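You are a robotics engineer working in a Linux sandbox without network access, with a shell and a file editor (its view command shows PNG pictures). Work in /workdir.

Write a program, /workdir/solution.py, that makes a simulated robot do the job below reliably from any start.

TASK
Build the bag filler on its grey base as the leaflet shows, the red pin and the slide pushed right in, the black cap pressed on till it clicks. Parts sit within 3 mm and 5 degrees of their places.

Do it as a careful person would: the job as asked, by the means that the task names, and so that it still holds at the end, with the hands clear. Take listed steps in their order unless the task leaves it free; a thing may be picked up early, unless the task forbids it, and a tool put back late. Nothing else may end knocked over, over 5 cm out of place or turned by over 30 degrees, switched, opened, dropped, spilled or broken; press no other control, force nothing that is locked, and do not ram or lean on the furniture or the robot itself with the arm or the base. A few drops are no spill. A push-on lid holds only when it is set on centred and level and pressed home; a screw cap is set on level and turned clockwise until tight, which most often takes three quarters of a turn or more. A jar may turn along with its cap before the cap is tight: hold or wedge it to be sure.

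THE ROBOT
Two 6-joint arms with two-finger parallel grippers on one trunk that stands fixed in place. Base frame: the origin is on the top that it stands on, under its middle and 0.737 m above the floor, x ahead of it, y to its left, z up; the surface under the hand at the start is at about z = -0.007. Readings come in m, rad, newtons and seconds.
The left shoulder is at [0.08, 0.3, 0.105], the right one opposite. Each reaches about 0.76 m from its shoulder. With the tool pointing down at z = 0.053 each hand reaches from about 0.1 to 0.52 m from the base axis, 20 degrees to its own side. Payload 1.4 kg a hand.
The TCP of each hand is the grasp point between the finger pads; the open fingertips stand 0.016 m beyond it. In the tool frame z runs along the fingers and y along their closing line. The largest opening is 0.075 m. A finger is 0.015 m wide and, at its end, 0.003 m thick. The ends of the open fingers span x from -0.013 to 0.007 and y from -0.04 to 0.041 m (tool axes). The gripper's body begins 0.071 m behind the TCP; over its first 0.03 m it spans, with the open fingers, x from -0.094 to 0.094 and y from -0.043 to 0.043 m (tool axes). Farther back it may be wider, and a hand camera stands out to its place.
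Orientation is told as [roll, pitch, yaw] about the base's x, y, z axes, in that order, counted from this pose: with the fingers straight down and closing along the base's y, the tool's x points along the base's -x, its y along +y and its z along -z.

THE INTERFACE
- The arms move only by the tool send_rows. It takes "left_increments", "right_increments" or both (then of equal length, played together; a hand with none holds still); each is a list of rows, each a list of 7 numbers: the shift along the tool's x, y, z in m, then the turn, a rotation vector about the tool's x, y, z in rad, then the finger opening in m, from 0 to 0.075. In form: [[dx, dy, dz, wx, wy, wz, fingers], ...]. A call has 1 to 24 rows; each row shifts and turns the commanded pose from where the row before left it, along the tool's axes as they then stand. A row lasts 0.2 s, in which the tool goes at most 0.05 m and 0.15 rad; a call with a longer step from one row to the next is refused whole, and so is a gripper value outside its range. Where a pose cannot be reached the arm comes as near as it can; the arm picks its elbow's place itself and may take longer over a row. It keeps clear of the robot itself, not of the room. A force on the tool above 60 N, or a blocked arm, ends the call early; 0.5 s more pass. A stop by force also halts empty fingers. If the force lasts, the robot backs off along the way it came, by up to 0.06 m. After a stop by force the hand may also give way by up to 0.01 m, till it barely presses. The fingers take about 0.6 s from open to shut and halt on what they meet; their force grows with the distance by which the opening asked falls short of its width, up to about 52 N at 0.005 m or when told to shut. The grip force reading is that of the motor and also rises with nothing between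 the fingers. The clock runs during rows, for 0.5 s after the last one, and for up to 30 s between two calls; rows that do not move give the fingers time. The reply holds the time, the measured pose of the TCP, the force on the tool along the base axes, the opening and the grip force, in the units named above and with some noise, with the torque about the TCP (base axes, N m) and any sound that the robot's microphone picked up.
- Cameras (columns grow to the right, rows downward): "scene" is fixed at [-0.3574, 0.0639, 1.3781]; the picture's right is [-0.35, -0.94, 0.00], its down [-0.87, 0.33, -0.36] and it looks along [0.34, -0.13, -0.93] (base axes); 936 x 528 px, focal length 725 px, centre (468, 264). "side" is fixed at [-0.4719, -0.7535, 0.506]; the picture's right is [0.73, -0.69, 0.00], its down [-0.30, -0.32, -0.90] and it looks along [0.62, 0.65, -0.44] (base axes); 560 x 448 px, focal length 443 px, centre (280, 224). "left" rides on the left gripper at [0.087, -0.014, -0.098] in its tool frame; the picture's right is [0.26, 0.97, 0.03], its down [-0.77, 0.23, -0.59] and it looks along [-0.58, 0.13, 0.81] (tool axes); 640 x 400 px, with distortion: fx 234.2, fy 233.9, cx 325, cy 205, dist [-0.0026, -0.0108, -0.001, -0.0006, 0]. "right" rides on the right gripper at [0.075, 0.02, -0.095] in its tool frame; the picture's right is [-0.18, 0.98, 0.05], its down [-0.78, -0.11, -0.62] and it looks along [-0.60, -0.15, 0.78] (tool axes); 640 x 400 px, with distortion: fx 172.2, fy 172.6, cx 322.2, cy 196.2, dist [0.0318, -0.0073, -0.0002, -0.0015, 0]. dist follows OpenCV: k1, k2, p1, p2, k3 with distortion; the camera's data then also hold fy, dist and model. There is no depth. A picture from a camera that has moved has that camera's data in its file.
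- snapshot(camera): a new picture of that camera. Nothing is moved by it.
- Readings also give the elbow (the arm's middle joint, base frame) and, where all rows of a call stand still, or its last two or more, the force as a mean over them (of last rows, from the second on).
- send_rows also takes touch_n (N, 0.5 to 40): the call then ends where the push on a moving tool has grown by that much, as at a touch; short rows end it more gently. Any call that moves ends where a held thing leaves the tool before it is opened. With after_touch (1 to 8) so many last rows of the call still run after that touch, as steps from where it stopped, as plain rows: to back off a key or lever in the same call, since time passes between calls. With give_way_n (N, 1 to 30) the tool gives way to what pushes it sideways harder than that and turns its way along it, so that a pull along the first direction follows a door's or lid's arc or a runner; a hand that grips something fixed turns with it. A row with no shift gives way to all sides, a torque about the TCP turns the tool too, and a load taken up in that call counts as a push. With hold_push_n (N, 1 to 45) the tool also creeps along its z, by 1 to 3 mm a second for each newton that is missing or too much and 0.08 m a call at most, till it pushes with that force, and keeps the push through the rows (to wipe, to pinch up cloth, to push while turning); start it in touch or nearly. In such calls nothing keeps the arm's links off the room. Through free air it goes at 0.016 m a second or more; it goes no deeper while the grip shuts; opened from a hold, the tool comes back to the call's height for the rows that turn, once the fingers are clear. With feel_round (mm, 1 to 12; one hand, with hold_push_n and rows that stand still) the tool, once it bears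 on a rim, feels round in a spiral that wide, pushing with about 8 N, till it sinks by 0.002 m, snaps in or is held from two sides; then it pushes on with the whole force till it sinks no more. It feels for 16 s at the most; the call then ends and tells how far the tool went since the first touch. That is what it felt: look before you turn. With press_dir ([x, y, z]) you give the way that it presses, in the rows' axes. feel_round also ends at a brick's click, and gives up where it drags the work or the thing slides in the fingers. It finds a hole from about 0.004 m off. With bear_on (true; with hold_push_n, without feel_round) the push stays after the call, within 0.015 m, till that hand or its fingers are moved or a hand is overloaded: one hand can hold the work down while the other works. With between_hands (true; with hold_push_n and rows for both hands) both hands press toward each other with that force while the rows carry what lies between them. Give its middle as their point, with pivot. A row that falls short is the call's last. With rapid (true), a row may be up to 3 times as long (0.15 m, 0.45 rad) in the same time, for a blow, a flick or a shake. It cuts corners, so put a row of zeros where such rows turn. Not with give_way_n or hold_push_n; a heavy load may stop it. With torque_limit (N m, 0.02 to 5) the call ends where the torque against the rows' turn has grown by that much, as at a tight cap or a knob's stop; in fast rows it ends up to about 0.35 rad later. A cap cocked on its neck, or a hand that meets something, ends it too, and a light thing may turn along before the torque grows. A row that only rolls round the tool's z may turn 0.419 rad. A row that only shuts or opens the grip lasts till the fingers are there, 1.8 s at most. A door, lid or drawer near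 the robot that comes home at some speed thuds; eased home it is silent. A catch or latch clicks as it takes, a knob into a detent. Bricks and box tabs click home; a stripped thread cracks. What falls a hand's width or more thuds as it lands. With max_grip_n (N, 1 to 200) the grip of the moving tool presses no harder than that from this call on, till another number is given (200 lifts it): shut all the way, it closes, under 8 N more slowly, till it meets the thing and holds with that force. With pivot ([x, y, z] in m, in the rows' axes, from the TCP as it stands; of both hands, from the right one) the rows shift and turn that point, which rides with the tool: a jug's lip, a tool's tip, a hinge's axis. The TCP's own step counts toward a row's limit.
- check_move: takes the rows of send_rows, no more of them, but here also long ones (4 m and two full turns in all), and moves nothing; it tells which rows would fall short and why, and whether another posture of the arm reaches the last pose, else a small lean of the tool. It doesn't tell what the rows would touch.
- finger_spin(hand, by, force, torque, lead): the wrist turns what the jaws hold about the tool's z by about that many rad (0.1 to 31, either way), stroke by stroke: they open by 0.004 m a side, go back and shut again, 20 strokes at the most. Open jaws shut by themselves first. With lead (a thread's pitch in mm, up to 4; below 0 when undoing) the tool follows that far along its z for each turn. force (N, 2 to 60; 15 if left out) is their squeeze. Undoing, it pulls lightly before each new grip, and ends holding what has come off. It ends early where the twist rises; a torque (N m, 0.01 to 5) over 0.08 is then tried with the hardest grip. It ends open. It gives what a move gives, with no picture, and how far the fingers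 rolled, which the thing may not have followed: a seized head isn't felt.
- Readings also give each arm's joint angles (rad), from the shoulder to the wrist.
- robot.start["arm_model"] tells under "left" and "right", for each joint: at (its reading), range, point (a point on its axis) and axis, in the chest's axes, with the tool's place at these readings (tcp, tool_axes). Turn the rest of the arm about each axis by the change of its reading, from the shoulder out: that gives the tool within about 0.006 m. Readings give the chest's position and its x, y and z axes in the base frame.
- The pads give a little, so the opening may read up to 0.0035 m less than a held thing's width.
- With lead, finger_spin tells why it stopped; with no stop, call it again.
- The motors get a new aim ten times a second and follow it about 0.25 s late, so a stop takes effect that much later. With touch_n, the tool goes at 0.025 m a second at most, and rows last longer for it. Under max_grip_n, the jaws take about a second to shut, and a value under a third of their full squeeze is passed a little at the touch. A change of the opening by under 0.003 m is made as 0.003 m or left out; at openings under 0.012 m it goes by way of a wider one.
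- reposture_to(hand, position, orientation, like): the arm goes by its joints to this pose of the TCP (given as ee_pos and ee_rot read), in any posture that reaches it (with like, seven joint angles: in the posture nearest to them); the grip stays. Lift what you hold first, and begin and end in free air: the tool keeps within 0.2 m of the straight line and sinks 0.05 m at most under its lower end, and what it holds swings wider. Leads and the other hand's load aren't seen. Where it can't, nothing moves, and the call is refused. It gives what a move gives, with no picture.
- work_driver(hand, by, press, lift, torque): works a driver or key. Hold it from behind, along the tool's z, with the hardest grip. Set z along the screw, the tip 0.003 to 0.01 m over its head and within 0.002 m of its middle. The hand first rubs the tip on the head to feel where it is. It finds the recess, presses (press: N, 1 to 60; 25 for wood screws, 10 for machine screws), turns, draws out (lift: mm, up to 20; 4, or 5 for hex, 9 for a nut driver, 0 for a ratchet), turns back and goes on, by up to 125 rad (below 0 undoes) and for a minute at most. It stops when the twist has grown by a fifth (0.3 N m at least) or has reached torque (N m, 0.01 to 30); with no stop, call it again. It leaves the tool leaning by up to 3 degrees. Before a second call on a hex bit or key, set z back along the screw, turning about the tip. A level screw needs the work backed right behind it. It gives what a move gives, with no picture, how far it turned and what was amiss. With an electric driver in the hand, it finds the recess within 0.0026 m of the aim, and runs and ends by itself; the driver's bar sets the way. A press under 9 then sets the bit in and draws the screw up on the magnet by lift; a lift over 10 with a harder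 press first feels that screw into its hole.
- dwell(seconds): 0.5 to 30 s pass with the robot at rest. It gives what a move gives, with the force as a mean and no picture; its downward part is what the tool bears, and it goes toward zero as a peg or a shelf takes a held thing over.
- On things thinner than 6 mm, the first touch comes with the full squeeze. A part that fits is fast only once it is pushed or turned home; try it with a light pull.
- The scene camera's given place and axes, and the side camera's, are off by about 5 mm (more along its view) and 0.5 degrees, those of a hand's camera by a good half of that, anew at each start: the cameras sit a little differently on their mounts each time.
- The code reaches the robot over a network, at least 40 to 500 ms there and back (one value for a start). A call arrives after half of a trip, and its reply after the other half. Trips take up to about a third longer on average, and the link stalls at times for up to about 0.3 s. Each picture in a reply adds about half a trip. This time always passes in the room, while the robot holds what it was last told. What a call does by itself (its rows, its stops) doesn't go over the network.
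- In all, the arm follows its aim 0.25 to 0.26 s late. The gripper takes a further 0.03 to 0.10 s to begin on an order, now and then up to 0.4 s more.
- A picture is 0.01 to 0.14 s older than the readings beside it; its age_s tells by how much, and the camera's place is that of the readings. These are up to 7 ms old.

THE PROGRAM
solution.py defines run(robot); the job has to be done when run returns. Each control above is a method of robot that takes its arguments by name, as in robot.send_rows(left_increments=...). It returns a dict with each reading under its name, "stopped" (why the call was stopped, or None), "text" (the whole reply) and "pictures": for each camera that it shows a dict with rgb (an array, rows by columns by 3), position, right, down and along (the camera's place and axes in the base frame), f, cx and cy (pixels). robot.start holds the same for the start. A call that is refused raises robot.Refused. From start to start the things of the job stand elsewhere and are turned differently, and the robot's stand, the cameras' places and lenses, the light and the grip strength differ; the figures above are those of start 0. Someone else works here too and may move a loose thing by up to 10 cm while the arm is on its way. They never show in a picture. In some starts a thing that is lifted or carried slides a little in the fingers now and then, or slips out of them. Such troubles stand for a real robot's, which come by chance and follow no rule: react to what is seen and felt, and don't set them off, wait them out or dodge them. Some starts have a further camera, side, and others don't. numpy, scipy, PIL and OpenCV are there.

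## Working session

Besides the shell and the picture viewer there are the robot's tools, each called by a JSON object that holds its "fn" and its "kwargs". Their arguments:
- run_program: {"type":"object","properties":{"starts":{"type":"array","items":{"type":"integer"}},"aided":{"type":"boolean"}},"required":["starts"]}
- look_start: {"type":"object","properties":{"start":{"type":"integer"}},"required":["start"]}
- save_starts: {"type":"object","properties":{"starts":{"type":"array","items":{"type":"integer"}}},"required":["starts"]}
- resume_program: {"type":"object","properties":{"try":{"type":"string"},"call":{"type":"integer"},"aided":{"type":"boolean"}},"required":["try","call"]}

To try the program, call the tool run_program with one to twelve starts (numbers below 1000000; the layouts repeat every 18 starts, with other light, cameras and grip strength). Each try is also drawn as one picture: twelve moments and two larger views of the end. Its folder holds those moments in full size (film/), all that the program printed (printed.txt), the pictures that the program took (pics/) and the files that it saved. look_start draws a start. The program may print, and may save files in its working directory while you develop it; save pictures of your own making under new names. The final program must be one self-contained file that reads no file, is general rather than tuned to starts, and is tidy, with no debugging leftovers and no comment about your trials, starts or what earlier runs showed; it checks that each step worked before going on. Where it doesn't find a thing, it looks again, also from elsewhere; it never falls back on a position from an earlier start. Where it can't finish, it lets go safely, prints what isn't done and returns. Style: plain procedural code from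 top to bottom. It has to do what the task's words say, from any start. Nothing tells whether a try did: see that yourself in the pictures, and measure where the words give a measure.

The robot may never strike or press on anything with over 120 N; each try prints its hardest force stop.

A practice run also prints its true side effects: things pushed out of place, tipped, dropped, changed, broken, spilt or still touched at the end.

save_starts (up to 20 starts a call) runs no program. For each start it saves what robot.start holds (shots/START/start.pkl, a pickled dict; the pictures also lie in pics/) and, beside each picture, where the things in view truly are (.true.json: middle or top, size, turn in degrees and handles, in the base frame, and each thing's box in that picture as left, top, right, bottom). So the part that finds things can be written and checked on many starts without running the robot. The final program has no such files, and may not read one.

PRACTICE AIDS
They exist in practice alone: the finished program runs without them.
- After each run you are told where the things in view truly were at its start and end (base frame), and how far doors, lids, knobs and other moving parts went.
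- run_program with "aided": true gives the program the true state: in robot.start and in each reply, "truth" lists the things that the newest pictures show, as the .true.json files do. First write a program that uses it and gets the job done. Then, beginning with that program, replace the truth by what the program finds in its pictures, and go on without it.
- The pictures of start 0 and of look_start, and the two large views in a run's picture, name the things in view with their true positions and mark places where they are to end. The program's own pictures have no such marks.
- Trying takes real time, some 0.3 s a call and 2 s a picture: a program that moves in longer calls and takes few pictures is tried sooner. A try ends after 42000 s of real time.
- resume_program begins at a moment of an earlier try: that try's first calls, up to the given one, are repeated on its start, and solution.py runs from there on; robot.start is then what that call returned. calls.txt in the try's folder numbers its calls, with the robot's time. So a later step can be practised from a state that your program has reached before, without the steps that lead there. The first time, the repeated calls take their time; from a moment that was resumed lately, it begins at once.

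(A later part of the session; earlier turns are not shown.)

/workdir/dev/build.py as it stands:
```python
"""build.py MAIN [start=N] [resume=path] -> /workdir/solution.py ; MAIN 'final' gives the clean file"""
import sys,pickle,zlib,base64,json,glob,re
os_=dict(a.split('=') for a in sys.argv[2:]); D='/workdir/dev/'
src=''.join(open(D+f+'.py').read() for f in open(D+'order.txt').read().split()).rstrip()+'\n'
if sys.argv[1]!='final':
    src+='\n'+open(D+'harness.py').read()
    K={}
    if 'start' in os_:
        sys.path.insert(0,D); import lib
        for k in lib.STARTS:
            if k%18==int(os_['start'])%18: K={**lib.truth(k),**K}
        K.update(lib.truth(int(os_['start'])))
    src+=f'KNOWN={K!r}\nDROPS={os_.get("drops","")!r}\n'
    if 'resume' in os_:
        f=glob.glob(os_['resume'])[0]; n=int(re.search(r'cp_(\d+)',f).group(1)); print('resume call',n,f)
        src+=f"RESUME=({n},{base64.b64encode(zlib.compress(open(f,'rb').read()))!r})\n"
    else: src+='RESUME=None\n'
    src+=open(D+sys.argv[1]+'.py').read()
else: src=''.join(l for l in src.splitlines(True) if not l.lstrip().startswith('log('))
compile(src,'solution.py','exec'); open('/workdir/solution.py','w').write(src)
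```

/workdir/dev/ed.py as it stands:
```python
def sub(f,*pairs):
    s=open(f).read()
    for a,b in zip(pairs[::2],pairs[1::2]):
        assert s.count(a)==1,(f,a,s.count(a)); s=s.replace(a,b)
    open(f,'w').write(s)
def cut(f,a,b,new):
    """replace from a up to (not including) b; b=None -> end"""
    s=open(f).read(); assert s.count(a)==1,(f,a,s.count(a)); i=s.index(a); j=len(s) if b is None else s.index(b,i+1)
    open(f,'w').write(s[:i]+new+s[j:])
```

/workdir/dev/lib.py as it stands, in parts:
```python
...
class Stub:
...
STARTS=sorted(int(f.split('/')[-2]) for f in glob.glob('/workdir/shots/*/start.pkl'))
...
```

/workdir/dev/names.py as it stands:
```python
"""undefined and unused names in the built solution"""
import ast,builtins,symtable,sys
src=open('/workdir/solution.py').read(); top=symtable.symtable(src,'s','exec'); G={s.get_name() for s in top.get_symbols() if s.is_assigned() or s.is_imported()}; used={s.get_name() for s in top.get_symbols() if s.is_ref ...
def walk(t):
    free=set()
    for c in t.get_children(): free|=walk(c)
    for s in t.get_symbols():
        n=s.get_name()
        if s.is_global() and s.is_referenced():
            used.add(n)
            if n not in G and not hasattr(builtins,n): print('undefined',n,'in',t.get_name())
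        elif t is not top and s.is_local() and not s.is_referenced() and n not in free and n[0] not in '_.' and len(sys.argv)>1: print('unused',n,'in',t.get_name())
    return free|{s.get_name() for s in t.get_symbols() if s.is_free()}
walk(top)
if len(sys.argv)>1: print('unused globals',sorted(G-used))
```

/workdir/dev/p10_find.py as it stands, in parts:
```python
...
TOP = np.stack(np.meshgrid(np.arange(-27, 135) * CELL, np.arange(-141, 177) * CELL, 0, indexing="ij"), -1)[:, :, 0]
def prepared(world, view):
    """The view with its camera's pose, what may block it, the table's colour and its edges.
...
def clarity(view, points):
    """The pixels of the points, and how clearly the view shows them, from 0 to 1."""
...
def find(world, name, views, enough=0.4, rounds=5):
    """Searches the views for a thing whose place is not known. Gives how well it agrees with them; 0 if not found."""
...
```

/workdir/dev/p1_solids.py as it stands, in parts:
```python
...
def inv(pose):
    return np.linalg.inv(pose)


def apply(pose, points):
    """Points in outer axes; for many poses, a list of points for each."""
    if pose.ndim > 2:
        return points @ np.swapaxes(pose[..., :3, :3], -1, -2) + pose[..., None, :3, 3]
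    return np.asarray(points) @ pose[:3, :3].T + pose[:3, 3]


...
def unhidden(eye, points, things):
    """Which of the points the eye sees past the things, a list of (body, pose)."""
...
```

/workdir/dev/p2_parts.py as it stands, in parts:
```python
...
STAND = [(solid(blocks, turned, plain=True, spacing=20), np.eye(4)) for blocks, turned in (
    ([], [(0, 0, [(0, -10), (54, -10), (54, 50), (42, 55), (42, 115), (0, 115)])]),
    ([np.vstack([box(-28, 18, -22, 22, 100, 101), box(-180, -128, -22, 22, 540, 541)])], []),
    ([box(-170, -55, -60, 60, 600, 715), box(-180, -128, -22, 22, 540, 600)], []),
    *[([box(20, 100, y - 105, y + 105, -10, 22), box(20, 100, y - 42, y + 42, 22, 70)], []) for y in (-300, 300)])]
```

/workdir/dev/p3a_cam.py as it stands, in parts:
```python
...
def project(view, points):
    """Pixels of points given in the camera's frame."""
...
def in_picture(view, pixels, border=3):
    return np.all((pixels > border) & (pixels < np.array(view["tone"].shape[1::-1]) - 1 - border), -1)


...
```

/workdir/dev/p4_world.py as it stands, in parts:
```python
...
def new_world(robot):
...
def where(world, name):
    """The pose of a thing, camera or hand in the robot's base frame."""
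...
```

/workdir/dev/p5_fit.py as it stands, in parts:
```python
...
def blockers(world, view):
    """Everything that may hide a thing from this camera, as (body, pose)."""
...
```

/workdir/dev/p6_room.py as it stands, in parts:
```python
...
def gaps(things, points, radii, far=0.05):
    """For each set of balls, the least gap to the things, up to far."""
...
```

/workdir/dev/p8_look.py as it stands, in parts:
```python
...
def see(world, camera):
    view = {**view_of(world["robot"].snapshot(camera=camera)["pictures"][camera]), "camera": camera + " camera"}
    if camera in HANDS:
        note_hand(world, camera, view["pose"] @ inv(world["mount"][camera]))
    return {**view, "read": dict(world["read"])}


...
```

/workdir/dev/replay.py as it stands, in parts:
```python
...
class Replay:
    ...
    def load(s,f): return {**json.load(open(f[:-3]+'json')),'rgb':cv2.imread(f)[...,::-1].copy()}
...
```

View /workdir/v/a.png

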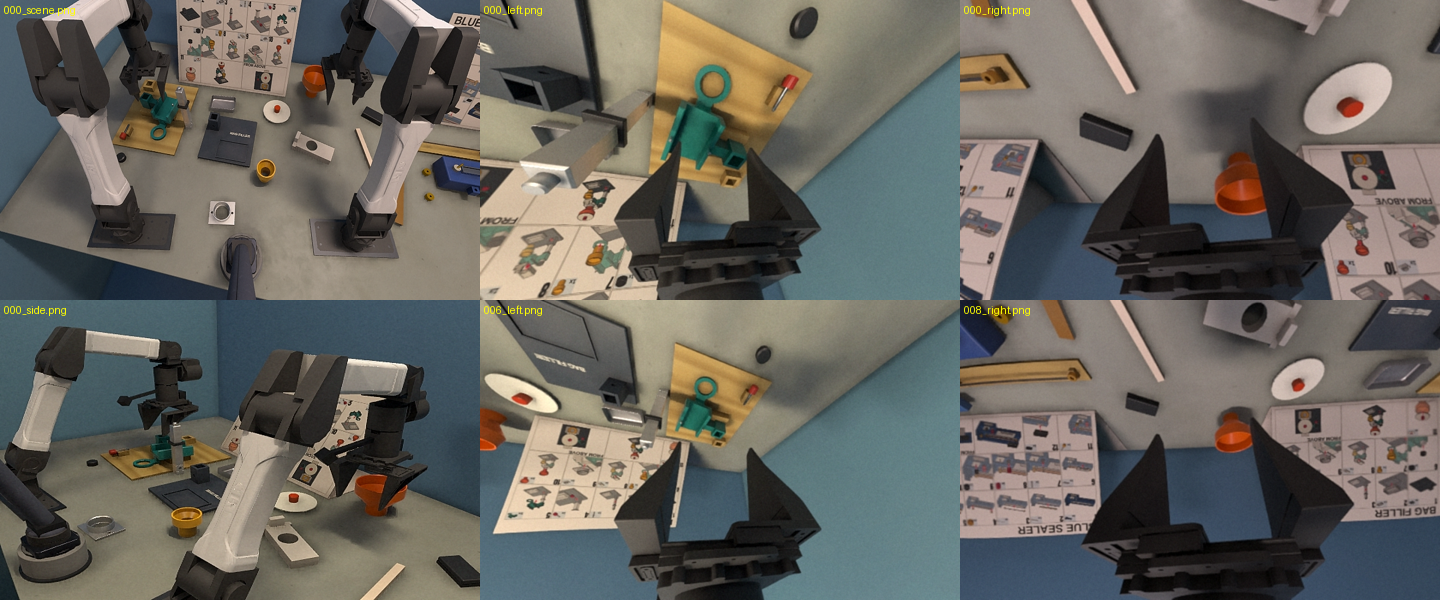

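```bash
cd /workdir/dev; sed -n 1,125p p10_find.py; cat replay.py | head -40
```

```text
# ---------------------------------------------------------------- finding things anywhere on the table
# A colour is a range of three logarithms, taken against the table: brightness, red over green and blue over green.

GREY = [(-0.15, 0.12), (-0.12, 0.25)]
PATCHES = {
    "leaflet": ((0, -22, 132), 160, [(-9, 9)] + GREY),
    "hopper": ((0, 0, 60), 35, [(-0.9, 9), (0.45, 9), (-9, -0.3)]),
    "lid": ((0, 0, 8), 42, [(0.3, 9)] + GREY),
    "board": ((0, 0, 8), 135, [(-0.7, 9), (0.1, 0.4), (-0.8, -0.2)]),
    "base": ((0, 0, 11), 70, [(-1.3, 0.1), (-0.15, 0), (0.13, 0.3)]),
    "spout": ((0, 0, 40), 22, [(-0.9, 9), (-0.05, 0.45), (-9, -0.7)]),
    "slide": ((0, 5, 15), 35, [(0.25, 9)] + GREY),
    "head": ((70, 0, 35), 35, [(-2, 9), (-9, -0.45), (-0.2, 0.4)]),
    "pin": ((0, 0, 7.5), 7, [(-1.2, 9), (0.6, 9), (-1.3, 0.7)]),
    "cap": ((0, 0, 8), 11, [(-9, -0.55)] + GREY),
    "dish": ((0, 0, 10), 40, [(-0.7, 9)] + GREY),
    "cover": ((0, 0, 8), 28, [(-9, 9)] + GREY),
    "column": ((0, 0, 104), 13, [(-9, -0.45)] + GREY),
}
SURE = {"leaflet": 0.27, "board": 0.3, "pin": 0.3, "column": 0.4, "head": 0.42, "spout": 0.42}
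LEAST_COLOUR = {"pin": 0.12, "cap": 0.2, "spout": 0.15, "hopper": 0.15, "lid": 0.3}
ALIKE_UPSIDE_DOWN = ("dish", "cap")
CRADLED = shift(-0.0705, -0.126, 0.024) @ turn(0, -np.pi / 2)
TOPS = {"base": 12 * MM, "board": 8 * MM}
ROLLING_ROOM = 0.12
CELL = 0.005
TOP = np.stack(np.meshgrid(np.arange(-27, 135) * CELL, np.arange(-141, 177) * CELL, 0, indexing="ij"), -1)[:, :, 0]


def prepared(world, view):
    """The view with its camera's pose, what may block it, the table's colour and its edges.

    None where it shows too little of the table, or where it is not yet known well which way the camera looked."""
    then = {**world, "read": view["read"]}
    view = {**view, "eye": where(then, view["camera"]), "things": blockers(then, view)}
    table = apply(where(world, "table"), TOP[27:125:3, 60:300 if known(world, "leaflet") else 225:3].reshape(-1, 3))
    pixels = project(view, apply(inv(view["eye"]), table))
    seen = in_picture(view, pixels) & unhidden(view["eye"][:3, 3], table, view["things"] + surroundings(world)[-2:-1])
    swivel = influence(then, view["camera"])[3:]
    if seen.sum() < 10 or np.trace(swivel @ world["cov"] @ swivel.T) > np.radians(2) ** 2:
        return None
    return {**view, "table tone": np.median(sample(view["tone"], pixels[None, seen])[0], 0),
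            "directions": edge_directions(view["tone"], 0.4)}


def usable(world, views):
    return [view for view in (prepared(world, view) for view in views) if view]


def clarity(view, points):
    """The pixels of the points, and how clearly the view shows them, from 0 to 1."""
    eye = view["eye"][:3, 3]
    pixels = project(view, apply(inv(view["eye"]), points))
    seen = in_picture(view, pixels)
    seen[seen] = unhidden(eye, points[seen], view["things"])
    return pixels, seen * np.minimum(view["f"][0] * 2 * MM / np.linalg.norm(points - eye, axis=1), 1) ** 2


def likeness(view, name, pixels):
    """How much the pixels have the colour of the thing's patch, from 0 to 1."""
    logs = 2 * np.log(np.maximum(sample(view["tone"], pixels), 1) / view["table tone"])
    colours = np.dstack([logs.max(2), logs[..., 0] - logs[..., 1], logs[..., 2] - logs[..., 1]])
    low, high = np.array(PATCHES[name][2]).T
    return np.exp(-(((colours - np.clip(colours, low, high)) / [0.17, 0.09, 0.09]) ** 2).sum(-1))


def past(view, name):
    """The view, with the thing not counted among those that block it."""
    return {**view, "things": [thing for thing in view["things"] if thing[0] is not BODY[name]]}


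def collar_contrast(views, pose):
    """By what logarithm the column's collar is darker than its shaft; a middling value where no view shows them."""
    points = np.array([(x, y, z) for x, z in ((10, 70), (10, 128), (13, 104)) for y in range(-6, 7, 2)]) * MM
    contrasts, weights = [0.45], [0.05]
    for view in views:
        faces = pose @ about_z(4)
        face = faces[(faces[:, :3, 0] @ (view["eye"] - pose)[:3, 3]).argmax()]
        pixels, clear = clarity(past(view, "column"), apply(face, points))
        below, above, collar = 2 * np.log(np.maximum(sample(view["tone"], pixels.reshape(3, -1, 2)).mean((1, 2)), 1))
        contrasts.append(min(below, above) - collar)
        weights.append(clear.min())
    return np.average(contrasts, weights=weights)


def has_colour(world, views, name):
    """Whether the pictures show enough of the thing's colour, in full light or in shade, where it is believed to be."""
    if name == "column":
        return collar_contrast(usable(world, views), where(world, name)) > 0.3
    surplus = 0.0
    for view in usable(world, views) if name in LEAST_COLOUR else ():
        pixels, weights = clarity(past(view, name), apply(where(world, name), BODY[name]["inside"][:200]))
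        alike = [likeness({**view, "table tone": light * view["table tone"]}, name, pixels[None])[0] for light in (1, 0.6)]
        surplus += (np.max(alike, 0) ** 0.25 - LEAST_COLOUR[name]) @ weights
    return surplus >= 0


def nearness(world, name, points):
    """A weight that is less for points far from where the thing has fallen, if it has."""
    if name not in world["fallen"]:
        return 1.0
    return 0.5 + 0.5 * np.exp(-(np.linalg.norm(points[..., :2] - world["fallen"][name], axis=-1) / 0.22) ** 4)


def likely_tiles(world, name, views, height, width):
    """Middles of squares at this height where the views show the thing's colour and bent edges, the best first."""
    points = apply(where(world, "table"), TOP.reshape(-1, 3) + UP * (height + 3 * MM))
    coarse, size, sums = points.reshape(TOP.shape)[1::3, 1::3], PATCHES[name][1] * MM / CELL, 0
    plumb = points.reshape(TOP.shape)[:, :, None] - np.linspace(0, height - 2 * MM, 3)[:, None] * UP
    if "wall" in world and (symmetry(name) > 4 or name in world["fallen"]):
        world = {**world, "wall": world["wall"] + ROLLING_ROOM}
    open_table = gaps(surroundings(world, ["board", "base"])[:-1], plumb, 0.0, 0.01) > 6 * MM
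    for view in views:
        pixels = project(view, apply(inv(view["eye"]), points)).reshape(TOP.shape[:2] + (2,))
        weights = clarity(view, coarse.reshape(-1, 3))[1].reshape(coarse.shape[:2]).repeat(3, 0).repeat(3, 1)
        weights = weights / (1 if view["camera"] != "scene camera" else 3)
        unexplained = open_table & (cv2.erode(weights, np.ones((5, 5))) > 0)
        length = np.hypot(*cv2.split(view["directions"]))[..., None]
        strong = blurred(np.dstack([view["directions"], length]) * length ** 2, 1.2)
        edges = blurred(sample(strong, pixels) * unexplained[..., None], 0.8 * size)
        bent = edges[..., 2] - np.linalg.norm(edges[..., :2], axis=2)
        sums = sums + np.dstack([likeness(view, name, pixels) * weights, bent * weights, weights])
    inner, outer = (means[..., :2] / (means[..., 2:] + 0.1) for means in (blurred(sums, 0.5 * size), blurred(sums, 1.3 * size)))
    heat = ((inner[..., 0] - 0.6 * outer[..., 0]) * np.tanh(inner[..., 1] / 0.08) * open_table).ravel() * nearness(world, name, points)
    for other, furthest in (("base", 0.75), ("board", 0.95)):
"""replay.py RUN : replays the survey of a run from its saved pictures (needs shots/START)"""
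exec(open('/workdir/dev/lib.py').read())
np.set_printoptions(linewidth=220, formatter={'float': lambda x: f'{x:.1f}'})
class Replay:
    def __init__(s,r):
        s.dir=run_dir(r); s.n=int(s.dir.split('start')[-1]); s.start=Stub(s.n).start if s.n in STARTS else {'pictures':{}}
        s.files=[f for f in sorted(glob.glob(s.dir+'/pics/*.png'))]
        for f in s.files:
            if '/000_' in f: s.start['pictures'][f[:-4].split('_')[-1]]=s.load(f)
        s.files=[f for f in s.files if '/000_' not in f]
        s.T=truth(s.n)
        if s.n not in STARTS:
            M=pickle.load(open(sorted(glob.glob(s.dir+'/cp_*'))[0],'rb'))['mount']
            for h in HANDS:
                p=view_of(s.start['pictures'][h])['pose']@inv(M[h])
                s.start.update({h+'_ee_pos':p[:3,3],h+'_ee_rot':Rotation.from_matrix(p[:3,:3]@np.diag([-1,1,-1])).as_euler('xyz'),h+'_opening':0.0752})
            for k,name,kw,rep in pickle.load(open(s.dir+'/log.pkl','rb'))[:30][::-1]:
                ts=rep.get('truth') or []; ts=ts['things'] if isinstance(ts,dict) else ts
                s.T.update({n:t for t in ts for n,k in TRUE.items() if k==t['name']})
    def load(s,f): return {**json.load(open(f[:-3]+'json')),'rgb':cv2.imread(f)[...,::-1].copy()}
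    def next_hand(s): return next(f for f in s.files if 'scene' not in f)[:-4].split('_')[-1]
    def snapshot(s,camera):
        f=next(f for f in s.files if camera in f.split('/')[-1]); s.last=f.split('/')[-1][:5]
        if camera!='scene' or f==s.files[0]: s.files=s.files[s.files.index(f)+1:]
        return {'pictures':{camera:s.load(f)}}
travel=rise=park=lambda *a,**k:True
def look_at(world,*a,**k): return see(world,world['robot'].next_hand())
_see,_rec,_find,_fit,_ff=see,recognise,find,fit,fit_fingers
S={'mute':0,'m':[]}
def see(world,c): v=_see(world,c); v['id']=world['robot'].last; return v
def fit(*a): m,f=_fit(*a); S['m'].append(m); return m,f
def err(w,n):
    t=w['robot'].T.get(n); return (apply(where(w,n),BODY[n]['middle'])-t['centre'])*1e3 if t and known(w,n) else ''
def arms(w): return ' '.join(str(np.degrees(w['value'][h+' error'])) for h in HANDS)+f" table {w['value']['table'][2,3]*1e3:.1f}"
def fit_fingers(w,v,h): S['m']=[]; _ff(w,v,h); print('fingers',h,S['m'],between(w['mount'][h],w['value'][h+' camera'])*U)
def recognise(w,views,names,others=()):
    S['m']=[]; ok=_rec(w,views,names,others)
    if not S['mute']: print(' see',[v['id'] for v in views],names[0]+'+'*(len(names)-1),np.array(S['m'])*100,ok,err(w,names[0]),arms(w),flush=True)
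    return ok
def find(w,n,*a,**k):
```

{"fn": "save_starts", "kwargs": {"starts": [471]}}

```text
shots/471: start.pkl, pics/000_scene.true.json, pics/000_right.true.json, pics/000_left.true.json, pics/000_side.true.json
```

```bash
cd /workdir/dev; export OMP_NUM_THREADS=1 OPENBLAS_NUM_THREADS=1; grep -h -A16 "^def blockers" p*.py | sed '/^$/,$d'; grep -h -A16 "^def unhidden" p*.py | sed '/^$/,$d'; cat > t.py <<'EOF'
from lib import *
w=new_world(Stub(471)); P=w['robot'].start['pictures']['scene']; print(P['position'],P['f'],P['rgb'].shape)
class R(Stub):
    def snapshot(s,camera): return {'pictures':s.start['pictures']}
w['robot']=R(471); v=see(w,'scene'); print('usable',prepared(w,v) is not None)
eye=where(w,'scene camera'); T=apply(where(w,'table'),TOP[27:125:3,60:225:3].reshape(-1,3)); ip=in_picture(v,project(v,apply(inv(eye),T))); print('in picture',ip.sum())
for i,t in enumerate(blockers(w,v)):
    u=unhidden(eye[:3,3],T[ip],[t]).sum()
    if u<0.8*ip.sum(): print(i,[k for k,s in enumerate(STAND) if s[0] is t[0]],u)
C=np.array([json.load(open(f))['position'] for f in {f.split('start')[-1].split('/')[0] if 'runs' in f else f.split('/')[3]:f for f in glob.glob('/workdir/runs/*/pics/000_scene.json')+glob.glob('/workdir/shots/*/pics/000_scene.json')}.values()])
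g=gaps(STAND,C[:,None],0.0,0.5); print(len(C),(g<0.15).sum()); near=C[g<0.15]; print((near.min(0)*1e3).round(),(near.max(0)*1e3).round(),np.sort(g[g<0.15]*1e3).round().astype(int).tolist())
EOF
python3 t.py
```

```text
def blockers(world, view):
    """Everything that may hide a thing from this camera, as (body, pose)."""
    things = placed(world) + STAND
    for hand in HANDS:
        things += gripper(where(world, hand), world["opening"][hand])
        links = arm_links(world, hand) + [(CAMERA, where(world, hand + " camera"))]
        things += links[:2] if view["camera"] == hand + " camera" else links
    return things
def unhidden(eye, points, things):
    """Which of the points the eye sees past the things, a list of (body, pose)."""
    seen = np.ones(len(points), bool)
    for body, pose in things:
        seen[seen] = first_hit(body, (eye - pose[:3, 3]) @ pose[:3, :3], (points[seen] - eye) @ pose[:3, :3]) > 1
    return seen
[-0.09  0.    0.63] 435.5 (528, 936, 3)
usable False
in picture 1815
2 [2] 0
238 2
[-96.   2. 628.] [-89.  31. 629.] [-29, -28]
```

```bash
cd /workdir/dev; grep -n "first_hit\|unhidden" p*.py | cut -c1-170; grep -h -A22 "^def first_hit" p*.py | sed '/^$/,$d'; grep -l '' /dev/null; python3 - <<'EOF'
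import json,glob,numpy as np
for f in glob.glob('/workdir/runs/*/pics/000_scene.json')+glob.glob('/workdir/shots/*/pics/000_scene.json'):
    p=json.load(open(f))['position']
    if np.linalg.norm(np.array(p)-(-.09,0,.63))<.1: print(f)
EOF
```

```text
p10_find.py:38:    seen = in_picture(view, pixels) & unhidden(view["eye"][:3, 3], table, view["things"] + surroundings(world)[-2:-1])
p10_find.py:55:    seen[seen] = unhidden(eye, points[seen], view["things"])
p10b_survey.py:145:            if unit(camera[:3, 3] - mouth) @ face[:3, 1] > 0.35 and unhidden(camera[:3, 3], mouth, blockers(world, view)):
p1_solids.py:145:def first_hit(body, eye, rays):
p1_solids.py:190:def unhidden(eye, points, things):
p1_solids.py:194:        seen[seen] = first_hit(body, (eye - pose[:3, 3]) @ pose[:3, :3], (points[seen] - eye) @ pose[:3, :3]) > 1
p5_fit.py:18:    seen[seen] = unhidden(camera[:3, 3], apply(pose, points[seen] + 0.25 * MM * outward[seen]), things)
p8_look.py:77:        costs[i] += 5 * (1 - unhidden(eye, points + 0.02 * unit(eye - points), things + gripper(tool, 0.075)).mean())
def first_hit(body, eye, rays):
    """How far along each ray from the eye the body begins, in lengths of that ray; inf where it is missed."""
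    result = np.full(len(rays), np.inf)
    along = rays @ (body["middle"] - eye)
    near = ((body["middle"] - eye) ** 2).sum() - along ** 2 / (rays ** 2).sum(1) < body["radius"] ** 2 * 1.05
    if not near.any():
        return result
    rays, hit = rays[near], result[near]
    with np.errstate(divide="ignore", invalid="ignore"):
        if len(body["planes"]):
            rate = body["planes"][..., :3] @ rays.T + 1e-15
            t = -(body["planes"] @ np.r_[eye, 1])[..., None] / rate
            enter, leave = np.where(rate < 0, t, 0).max(1), np.where(rate > 0, t, np.inf).min(1)
            hit = np.where(enter < leave, enter, np.inf).min(0)
        if len(body["cones"]):
            x, y, r0, z0, r1, z1 = body["cones"].T[..., None]
            slope = (r1 - r0) / (z1 - z0)
            r, dr = r0 + slope * (eye[2] - z0), slope * rays[:, 2]
            a = rays[:, 0] ** 2 + rays[:, 1] ** 2 - dr ** 2
            b = (eye[0] - x) * rays[:, 0] + (eye[1] - y) * rays[:, 1] - r * dr
            root = np.sqrt(b ** 2 - a * ((eye[0] - x) ** 2 + (eye[1] - y) ** 2 - r ** 2))
            for t in ((-b - root) / a, (-b + root) / a):
                z = eye[2] + t * rays[:, 2]
/workdir/runs/069_start471/pics/000_scene.json
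/workdir/shots/471/pics/000_scene.json
/workdir/shots/109/pics/000_scene.json
```

{"fn": "save_starts", "kwargs": {"starts": [3000,3001,3002,3003,3004,3005,3006,3007,3008,3009,3010,3011,3013,3014,3015,3016,3017,3018,3019,3020]}}

```text
shots/3000: start.pkl, pics/000_scene.true.json, pics/000_right.true.json, pics/000_left.true.json, pics/000_side.true.json
shots/3001: start.pkl, pics/000_scene.true.json, pics/000_right.true.json, pics/000_left.true.json, pics/000_side.true.json
shots/3002: start.pkl, pics/000_scene.true.json, pics/000_right.true.json, pics/000_left.true.json, pics/000_side.true.json
shots/3003: start.pkl, pics/000_scene.true.json, pics/000_right.true.json, pics/000_left.true.json, pics/000_side.true.json
shots/3004: start.pkl, pics/000_scene.true.json, pics/000_right.true.json, pics/000_left.true.json, pics/000_side.true.json
shots/3005: start.pkl, pics/000_scene.true.json, pics/000_right.true.json, pics/000_left.true.json, pics/000_side.true.json
shots/3006: start.pkl, pics/000_scene.true.json, pics/000_right.true.json, pics/000_left.true.json, pics/000_side.true.json
shots/3007: start.pkl, pics/000_scene.true.json, pics/000_right.true.json, pics/000_left.true.json, pics/000_side.true.json
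shots/3008: start.pkl, pics/000_scene.true.json, pics/000_right.true.json, pics/000_left.true.json, pics/000_side.true.json
shots/3009: start.pkl, pics/000_scene.true.json, pics/000_right.true.json, pics/000_left.true.json, pics/000_side.true.json
shots/3010: start.pkl, pics/000_scene.true.json, pics/000_right.true.json, pics/000_left.true.json, pics/000_side.true.json
shots/3011: start.pkl, pics/000_scene.true.json, pics/000_right.true.json, pics/000_left.true.json, pics/000_side.true.json
shots/3013: start.pkl, pics/000_scene.true.json, pics/000_right.true.json, pics/000_left.true.json, pics/000_side.true.json
shots/3014: start.pkl, pics/000_scene.true.json, pics/000_right.true.json, pics/000_left.true.json, pics/000_side.true.json
shots/3015: start.pkl, pics/000_scene.true.json, pics/000_right.true.json, pics/000_left.true.json, pics/000_side.true.json
shots/3016: start.pkl, pics/000_scene.true.json, pics/000_right.true.json, pics/000_left.true.json, pics/000_side.true.json
shots/3017: start.pkl, pics/000_scene.true.json, pics/000_right.true.json, pics/000_left.true.json, pics/000_side.true.json
shots/3018: start.pkl, pics/000_scene.true.json, pics/000_right.true.json, pics/000_left.true.json, pics/000_side.true.json
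shots/3019: start.pkl, pics/000_scene.true.json, pics/000_right.true.json, pics/000_left.true.json, pics/000_side.true.json
shots/3020: start.pkl, pics/000_scene.true.json, pics/000_right.true.json, pics/000_left.true.json, pics/000_side.true.json
```

{"fn": "save_starts", "kwargs": {"starts": [3021,3022,3023,3024,3025,3026,3027,3028,3029,3031,3032,3033,3034,3035,3036,3037,3038,3039,3040,3041]}}

```text
shots/3021: start.pkl, pics/000_scene.true.json, pics/000_right.true.json, pics/000_left.true.json, pics/000_side.true.json
shots/3022: start.pkl, pics/000_scene.true.json, pics/000_right.true.json, pics/000_left.true.json, pics/000_side.true.json
shots/3023: start.pkl, pics/000_scene.true.json, pics/000_right.true.json, pics/000_left.true.json, pics/000_side.true.json
shots/3024: start.pkl, pics/000_scene.true.json, pics/000_right.true.json, pics/000_left.true.json, pics/000_side.true.json
shots/3025: start.pkl, pics/000_scene.true.json, pics/000_right.true.json, pics/000_left.true.json, pics/000_side.true.json
shots/3026: start.pkl, pics/000_scene.true.json, pics/000_right.true.json, pics/000_left.true.json, pics/000_side.true.json
shots/3027: start.pkl, pics/000_scene.true.json, pics/000_right.true.json, pics/000_left.true.json, pics/000_side.true.json
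shots/3028: start.pkl, pics/000_scene.true.json, pics/000_right.true.json, pics/000_left.true.json, pics/000_side.true.json
shots/3029: start.pkl, pics/000_scene.true.json, pics/000_right.true.json, pics/000_left.true.json, pics/000_side.true.json
shots/3031: start.pkl, pics/000_scene.true.json, pics/000_right.true.json, pics/000_left.true.json, pics/000_side.true.json
shots/3032: start.pkl, pics/000_scene.true.json, pics/000_right.true.json, pics/000_left.true.json, pics/000_side.true.json
shots/3033: start.pkl, pics/000_scene.true.json, pics/000_right.true.json, pics/000_left.true.json, pics/000_side.true.json
shots/3034: start.pkl, pics/000_scene.true.json, pics/000_right.true.json, pics/000_left.true.json, pics/000_side.true.json
start 3035: the simulator could not run this start; take another
shots/3036: start.pkl, pics/000_scene.true.json, pics/000_right.true.json, pics/000_left.true.json, pics/000_side.true.json
shots/3037: start.pkl, pics/000_scene.true.json, pics/000_right.true.json, pics/000_left.true.json, pics/000_side.true.json
shots/3038: start.pkl, pics/000_scene.true.json, pics/000_right.true.json, pics/000_left.true.json, pics/000_side.true.json
shots/3039: start.pkl, pics/000_scene.true.json, pics/000_right.true.json, pics/000_left.true.json, pics/000_side.true.json
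shots/3040: start.pkl, pics/000_scene.true.json, pics/000_right.true.json, pics/000_left.true.json, pics/000_side.true.json
shots/3041: start.pkl, pics/000_scene.true.json, pics/000_right.true.json, pics/000_left.true.json, pics/000_side.true.json
```

```bash
cd /workdir/dev; export OMP_NUM_THREADS=1 OPENBLAS_NUM_THREADS=1; cat > t.py <<'EOF'
from ed import sub
sub('p1_solids.py','''in lengths of that ray; inf where it is missed."""''','''in lengths of that ray; inf where it is missed.

    A block that houses the eye hides nothing."""''','hit = np.where(enter < leave, enter, np.inf).min(0)','hit = np.where((0 < enter) & (enter < leave), enter, np.inf).min(0)')
EOF
python3 t.py; cat > t_scene.py <<'EOF'
"""every start with a first scene picture: is it usable, how much of the table does it show, which bright things are found"""
from lib import *
from multiprocessing import Pool
F={int(f.split('start')[-1].split('/')[0] if 'runs' in f else f.split('/')[3]):f for f in glob.glob('/workdir/runs/*/pics/000_scene.png')+glob.glob('/workdir/shots/*/pics/000_scene.png')}
def one(n):
    P={**json.load(open(F[n][:-3]+'json')),'rgb':cv2.imread(F[n])[...,::-1].copy()}
    r=Stub(n if n in STARTS else [k for k in STARTS if k%18==n%18][0]); r.start={**r.start,'pictures':{**r.start['pictures'],'scene':P}}; r.snapshot=lambda camera:{'pictures':{'scene':P}}
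    w=new_world(r); v=see(w,'scene'); p=prepared(w,v)
    T=apply(where(w,'table'),TOP[40:125:3,60:260:3].reshape(-1,3)); share=(clarity(p,T)[1]>0).mean() if p else 0
    got=[k for k in ('hopper','spout','head','lid') if n in STARTS and find(w,k,[v],0.8,2)]
    return n,np.round(P['position'],2).tolist(),round(P['f']),P['rgb'].shape[1],round(share,2),len(got) if n in STARTS else None
if __name__=='__main__':
    R=Pool(os.cpu_count()).map(one,sorted(F),1); print(len(R),'starts; least share of table:')
    for r in sorted(R,key=lambda r:r[4])[:5]: print(r)
    print('found of four:',np.bincount([r[5] for r in R if r[5] is not None]),[r for r in R if r[5] in (0,1)]); print([r for r in R if r[0] in (109,471)])
    print('lowest cameras',[(r[0],r[1]) for r in sorted(R,key=lambda r:r[1][2])[:5]])
EOF
timeout 570 python3 t_scene.py 2>&1 | sed 's/np.float64//g'
```

```text
277 starts; least share of table:
(216, [-0.25, -0.01, 1.05], 584, 936, (0.44), None)
(224, [0.15, 0.09, 1.47], 643, 936, (0.57), None)
(3032, [-0.13, 0.01, 1.07], 723, 936, (0.57), 3)
(476, [-0.13, 0.01, 1.06], 718, 936, (0.58), None)
(0, [-0.36, 0.06, 1.38], 725, 936, (0.61), 4)
found of four: [ 0  8 18 29 61] [(11, [0.05, 0.11, 1.14], 467, 936, (0.73), 1), (119, [0.04, 0.29, 1.11], 521, 936, (0.73), 1), (1001, [0.41, 0.17, 1.15], 420, 936, (0.76), 1), (2009, [0.42, 0.16, 1.15], 428, 936, (0.75), 1), (2027, [0.54, 0.19, 1.12], 465, 936, (0.77), 1), (2099, [-0.03, 0.18, 1.11], 486, 936, (0.76), 1), (2117, [-0.05, 0.15, 1.1], 492, 936, (0.75), 1), (2189, [-0.06, 0.16, 1.1], 496, 936, (0.75), 1)]
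[(109, [-0.1, 0.03, 0.63], 362, 936, (0.73), 3), (471, [-0.09, 0.0, 0.63], 436, 936, (0.73), 4)]
lowest cameras [(109, [-0.1, 0.03, 0.63]), (471, [-0.09, 0.0, 0.63]), (3011, [-0.09, -0.01, 0.63]), (231, [0.01, -0.12, 1.0]), (465, [0.02, -0.13, 1.0])]
```

```bash
cd /workdir/dev; export OMP_NUM_THREADS=1 OPENBLAS_NUM_THREADS=1; python3 build.py final; python3 names.py; mkdir -p bak20; cp p*.py bak20/; cp ../solution.py bak20/final.py; md5sum ../solution.py bak19/final.py; diff bak19/final.py ../solution.py; wc -l ../solution.py
```

```text
78a62f897889341f53fc7ec1b47d5e42  ../solution.py
4a84dc789d42dd91da6e9d63282e2bed  bak19/final.py
159c159,161
<     """How far along each ray from the eye the body begins, in lengths of that ray; inf where it is missed."""
---
>     """How far along each ray from the eye the body begins, in lengths of that ray; inf where it is missed.
> 
>     A block that houses the eye hides nothing."""
171c173
<             hit = np.where(enter < leave, enter, np.inf).min(0)
---
>             hit = np.where((0 < enter) & (enter < leave), enter, np.inf).min(0)
2324 ../solution.py
```

{"fn": "run_program", "kwargs": {"starts": [471,109,3011,3032,216]}}

```text
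start 471: the program ran to its end; ended at 1077 s after 510 calls; force stops 0; side effects: none; picture: runs/073_start471/film.png
truly, at the start (base frame, m): filler base middle [0.336, 0.051, 0.026], turned -99.0 degrees; spill dish middle [0.475, 0.08, 0.006], turned 85.0 degrees; filler column middle [0.385, 0.192, 0.08], turned -10.0 degrees; red locking pin middle [0.343, 0.396, 0.02], turned -99.0 degrees; filler head middle [0.404, 0.304, 0.036], turned -107.0 degrees; bag spout middle [0.215, -0.066, 0.023], turned -173.0 degrees; portion slide middle [0.31, -0.226, 0.017], turned 154.0 degrees; slide cover middle [0.109, 0.057, 0.007], turned -90.0 degrees; cracker hopper middle [0.543, -0.255, 0.038], turned 113.0 degrees; hopper lid middle [0.452, -0.117, 0.01], turned -101.0 degrees; column cap middle [0.261, 0.393, 0.003], turned -97.0 degrees; filler parts board middle [0.43, 0.312, 0.011], turned -99.0 degrees; insulating bar middle [0.288, -0.4, 0.002], turned 5.0 degrees; black arm grip middle [0.443, -0.461, 0.004], turned -127.0 degrees; jaw cover middle [0.192, -0.468, 0.001], turned -21.0 degrees; brass terminal nut middle [0.243, -0.569, 0.002], turned -61.0 degrees
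truly, at the end (base frame, m): filler base middle [0.336, 0.051, 0.026], turned -99.0 degrees; spill dish middle [0.292, 0.039, 0.018], turned 81.0 degrees; filler column middle [0.38, 0.099, 0.092], turned -99.0 degrees; red locking pin middle [0.374, 0.101, 0.029], turned -101.0 degrees; filler head middle [0.344, 0.058, 0.125], turned -99.0 degrees; bag spout middle [0.292, 0.039, 0.093], turned -123.0 degrees; portion slide middle [0.373, 0.023, 0.145], turned -99.0 degrees; slide cover middle [0.367, 0.025, 0.157], turned -99.0 degrees; cracker hopper middle [0.367, 0.025, 0.194], turned 144.0 degrees; hopper lid middle [0.366, 0.024, 0.243], turned -80.0 degrees; column cap middle [0.379, 0.099, 0.175], turned -165.0 degrees
the dish has slipped out of the fingers
the bag filler is built

start 109: the program ran to its end; ended at 1130 s after 472 calls; force stops 0; side effects: none; picture: runs/073_start109/film.png
truly, at the start (base frame, m): filler base middle [0.248, 0.185, 0.021], turned -81.0 degrees; spill dish middle [0.39, 0.224, 0.001], turned -98.0 degrees; filler column middle [0.325, 0.657, 0.075], turned -163.0 degrees; red locking pin middle [0.153, 0.521, 0.015], turned -85.0 degrees; filler head middle [0.255, 0.429, 0.031], turned -120.0 degrees; bag spout middle [0.041, 0.107, 0.018], turned 58.0 degrees; portion slide middle [0.275, -0.023, 0.012], turned 12.0 degrees; slide cover middle [0.381, -0.039, 0.002], turned 176.0 degrees; cracker hopper middle [0.531, -0.109, 0.033], turned 123.0 degrees; hopper lid middle [0.417, 0.073, 0.005], turned -93.0 degrees; column cap middle [0.137, 0.401, 0.006], turned 10.0 degrees; jaw cover middle [0.36, -0.311, -0.004], turned 10.0 degrees; brass terminal nut middle [0.371, -0.362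, -0.002], turned -82.0 degrees; insulating bar middle [0.389, -0.219, -0.003], turned 11.0 degrees; filler leaflet middle [0.567, 0.268, 0.124], turned -80.0 degrees; black arm grip middle [0.561, -0.245, 0.0], turned -81.0 degrees
truly, at the end (base frame, m): filler base middle [0.248, 0.186, 0.021], turned -81.0 degrees; spill dish middle [0.209, 0.159, 0.013], turned -81.0 degrees; filler column middle [0.274, 0.245, 0.087], turned 99.0 degrees; red locking pin middle [0.269, 0.244, 0.025], turned -78.0 degrees; filler head middle [0.254, 0.195, 0.12], turned -81.0 degrees; bag spout middle [0.209, 0.159, 0.088], turned -129.0 degrees; portion slide middle [0.293, 0.171, 0.14], turned -81.0 degrees; slide cover middle [0.286, 0.17, 0.152], turned -81.0 degrees; cracker hopper middle [0.285, 0.17, 0.189], turned 165.0 degrees; hopper lid middle [0.286, 0.169, 0.238], turned -159.0 degrees; column cap middle [0.274, 0.244, 0.17], turned -98.0 degrees
the bag filler is built

start 3011: the program ran to its end; ended at 1047 s after 501 calls; force stops 0; side effects: none; picture: runs/073_start3011/film.png
truly, at the start (base frame, m): filler base middle [0.258, -0.026, 0.024], turned 82.0 degrees; spill dish middle [0.408, -0.134, 0.004], turned -85.0 degrees; filler column middle [0.564, 0.217, 0.078], turned 73.0 degrees; red locking pin middle [0.282, 0.289, 0.018], turned -96.0 degrees; filler head middle [0.365, 0.205, 0.034], turned -105.0 degrees; bag spout middle [0.056, -0.105, 0.021], turned 149.0 degrees; portion slide middle [0.216, -0.406, 0.015], turned -178.0 degrees; slide cover middle [0.214, -0.194, 0.005], turned 38.0 degrees; cracker hopper middle [0.429, -0.407, 0.036], turned -154.0 degrees; hopper lid middle [0.385, -0.265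, 0.008], turned 29.0 degrees; column cap middle [0.115, 0.15, 0.001], turned -169.0 degrees; filler parts board middle [0.373, 0.21, 0.009], turned -96.0 degrees; insulating bar middle [0.25, -0.508, 0.0], turned -7.0 degrees; black arm grip middle [0.47, -0.55, 0.002], turned -101.0 degrees; filler leaflet middle [0.611, -0.075, 0.126], turned -96.0 degrees; jaw cover middle [0.213, -0.553, -0.001], turned -9.0 degrees
truly, at the end (base frame, m): filler base middle [0.258, -0.026, 0.024], turned 82.0 degrees; spill dish middle [0.302, -0.012, 0.016], turned -98.0 degrees; filler column middle [0.216, -0.075, 0.09], turned 82.0 degrees; filler head middle [0.25, -0.032, 0.122], turned 82.0 degrees; bag spout middle [0.302, -0.012, 0.09], turned 172.0 degrees; portion slide middle [0.22, 0.002, 0.143], turned 82.0 degrees; slide cover middle [0.226, 0.0, 0.155], turned 82.0 degrees; cracker hopper middle [0.227, 0.001, 0.192], turned -76.0 degrees; hopper lid middle [0.228, 0.001, 0.241], turned 97.0 degrees; column cap middle [0.217, -0.074, 0.173], turned 169.0 degrees
the dish has slipped out of the fingers
the bag filler is built

start 3032: the program ran to its end; ended at 1155 s after 530 calls; force stops 0; side effects: none; picture: runs/073_start3032/film.png
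truly, at the start (base frame, m): filler base middle [0.274, -0.122, 0.02], turned -107.0 degrees; spill dish middle [0.423, -0.228, 0.0], turned -105.0 degrees; filler column middle [0.45, -0.041, 0.074], turned 58.0 degrees; red locking pin middle [0.318, 0.24, 0.014], turned -110.0 degrees; filler head middle [0.35, 0.144, 0.03], turned -120.0 degrees; bag spout middle [0.083, -0.097, 0.017], turned 107.0 degrees; portion slide middle [0.123, -0.485, 0.011], turned -126.0 degrees; slide cover middle [0.192, -0.343, 0.001], turned -151.0 degrees; cracker hopper middle [0.336, -0.52, 0.032], turned 55.0 degrees; hopper lid middle [0.378, -0.378, 0.004], turned 156.0 degrees; column cap middle [0.149, 0.153, -0.003], turned -60.0 degrees; filler parts board middle [0.388, 0.141, 0.005], turned -110.0 degrees; filler leaflet middle [0.601, -0.193, 0.123], turned -98.0 degrees; insulating bar middle [0.208, -0.6, -0.004], turned -9.0 degrees; black arm grip middle [0.415, -0.687, -0.001], turned -53.0 degrees; jaw cover middle [0.171, -0.664, -0.004], turned 0.0 degrees
truly, at the end (base frame, m): filler base middle [0.274, -0.122, 0.02], turned -107.0 degrees; spill dish middle [0.228, -0.128, 0.012], turned -107.0 degrees; filler column middle [0.324, -0.08, 0.086], turned 73.0 degrees; red locking pin middle [0.318, -0.078, 0.024], turned -108.0 degrees; filler head middle [0.283, -0.116, 0.119], turned -107.0 degrees; bag spout middle [0.227, -0.129, 0.088], turned 43.0 degrees; portion slide middle [0.308, -0.154, 0.14], turned -107.0 degrees; slide cover middle [0.302, -0.152, 0.152], turned -107.0 degrees; cracker hopper middle [0.303, -0.153, 0.189], turned 129.0 degrees; hopper lid middle [0.303, -0.154, 0.238], turned -162.0 degrees; column cap middle [0.324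, -0.081, 0.169], turned -62.0 degrees
the bag filler is built

start 216: the program ran to its end; ended at 1028 s after 511 calls; force stops 0; side effects: none; picture: runs/073_start216/film.png
truly, at the start (base frame, m): filler base middle [0.242, -0.124, 0.023], turned 76.0 degrees; spill dish middle [0.046, -0.147, 0.003], turned 15.0 degrees; filler column middle [0.049, 0.138, 0.077], turned -128.0 degrees; red locking pin middle [0.223, 0.253, 0.017], turned -96.0 degrees; filler head middle [0.339, 0.193, 0.033], turned 24.0 degrees; bag spout middle [-0.031, -0.45, 0.02], turned -32.0 degrees; portion slide middle [0.215, -0.292, 0.014], turned -145.0 degrees; slide cover middle [0.392, -0.024, 0.004], turned 1.0 degrees; cracker hopper middle [0.276, -0.45, 0.035], turned -26.0 degrees; hopper lid middle [0.335, -0.289, 0.007], turned -90.0 degrees; column cap middle [0.194, 0.131, 0.008], turned 12.0 degrees; filler parts board middle [0.313, 0.173, 0.008], turned -96.0 degrees; filler leaflet middle [0.541, -0.133, 0.126], turned -95.0 degrees; insulating bar middle [0.206, -0.556, -0.001], turned -3.0 degrees; black arm grip middle [0.372, -0.63, 0.001], turned -97.0 degrees; jaw cover middle [0.187, -0.627, -0.002], turned -6.0 degrees
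truly, at the end (base frame, m): filler base middle [0.242, -0.123, 0.023], turned 76.0 degrees; spill dish middle [0.288, -0.114, 0.015], turned 76.0 degrees; filler column middle [0.194, -0.167, 0.089], turned 76.0 degrees; filler head middle [0.233, -0.129, 0.122], turned 76.0 degrees; bag spout middle [0.286, -0.113, 0.09], turned 104.0 degrees; portion slide middle [0.207, -0.091, 0.142], turned 76.0 degrees; slide cover middle [0.213, -0.094, 0.154], turned 76.0 degrees; cracker hopper middle [0.213, -0.094, 0.191], turned 63.0 degrees; hopper lid middle [0.213, -0.093, 0.24], turned -44.0 degrees; column cap middle [0.195, -0.166, 0.172], turned -2.0 degrees
the bag filler is built
```

```bash
cd /workdir/dev; cat ends.py; head -3 ends19.txt; ls ../runs/073_start3011 ../runs/073_start3011/film; ls ../runs/073_start3011/pics | tail -20
```

```text
from lib import *
R=open(sys.argv[1]).read().strip()
def goal(n): return np.eye(4) if n=='base' else goal(PARTS[n]['parent'])@PARTS[n]['pose']
mid=lambda k:apply(goal(k),BODY[k]['middle']*([0,0,1] if k in ('hopper','lid') else 1))
O=[]
for l in R.split('\n'):
    c=[np.array(x.split(),float) for x in l.split('|')]; B=true_pose('base',{'centre':c[0][1:4]/1e3,'yaw':c[0][4],'tilt':0})
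    o={k:(apply(inv(B),p/1e3)-mid(k))*1e3 for k,p in zip('dish column pin head spout slide cover hopper lid cap'.split(),c[1:])}; o['base']=np.zeros(3); o['cap'][2]-=2
    rel={k:np.nan_to_num(np.linalg.norm(o[k]-o[PARTS[k]['parent']])) for k in PARTS}; ab={k:np.nan_to_num(np.linalg.norm(o[k])) for k in PARTS}
    a,b=max(rel,key=rel.get),max(ab,key=ab.get); print(int(c[0][0]),f'on its host: {a} {rel[a]:.1f}   from the base: {b} {ab[b]:.1f}'); O.append(o)
np.set_printoptions(linewidth=220, formatter={'float': lambda x: f'{x:.1f}'})
for k in ('column','cap','head','slide','cover','hopper','lid'): a=np.array([o[k] for o in O]); print(k,a.mean(0),a.std(0))
462 310 108 24 -83|271 84 16|339 166 90|333 166 28|316 116 123|271 82 91|354 91 143|347 91 155|346 90 192|346 89 241|339 165 173
463 335 63 27 -99|290 49 19|378 111 93|372 112 31|343 69 126|290 50 94|371 35 146|366 36 158|365 36 195|365 36 244|377 110 176
464 319 174 24 -100|275 161 16|362 222 90|357 223 28|327 181 123|275 161 91|356 146 143|350 147 155|351 147 192|350 146 241|362 221 173
../runs/073_start3011:
calls.txt
film
film.png
pics
printed.txt
solution.py

../runs/073_start3011/film:
00_0s.png
01_45s.png
02_106s.png
03_156s.png
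04_216s.png
05_294s.png
06_402s.png
07_537s.png
08_667s.png
09_817s.png
10_924s.png
11_1047s.png
507_right.json
507_right.png
511_right.json
511_right.png
513_right.json
513_right.png
517_right.json
517_right.png
519_left.json
519_left.png
532_right.json
532_right.png
533_left.json
533_left.png
534_right.json
534_right.png
537_right.json
537_right.png
539_right.json
539_right.png
```

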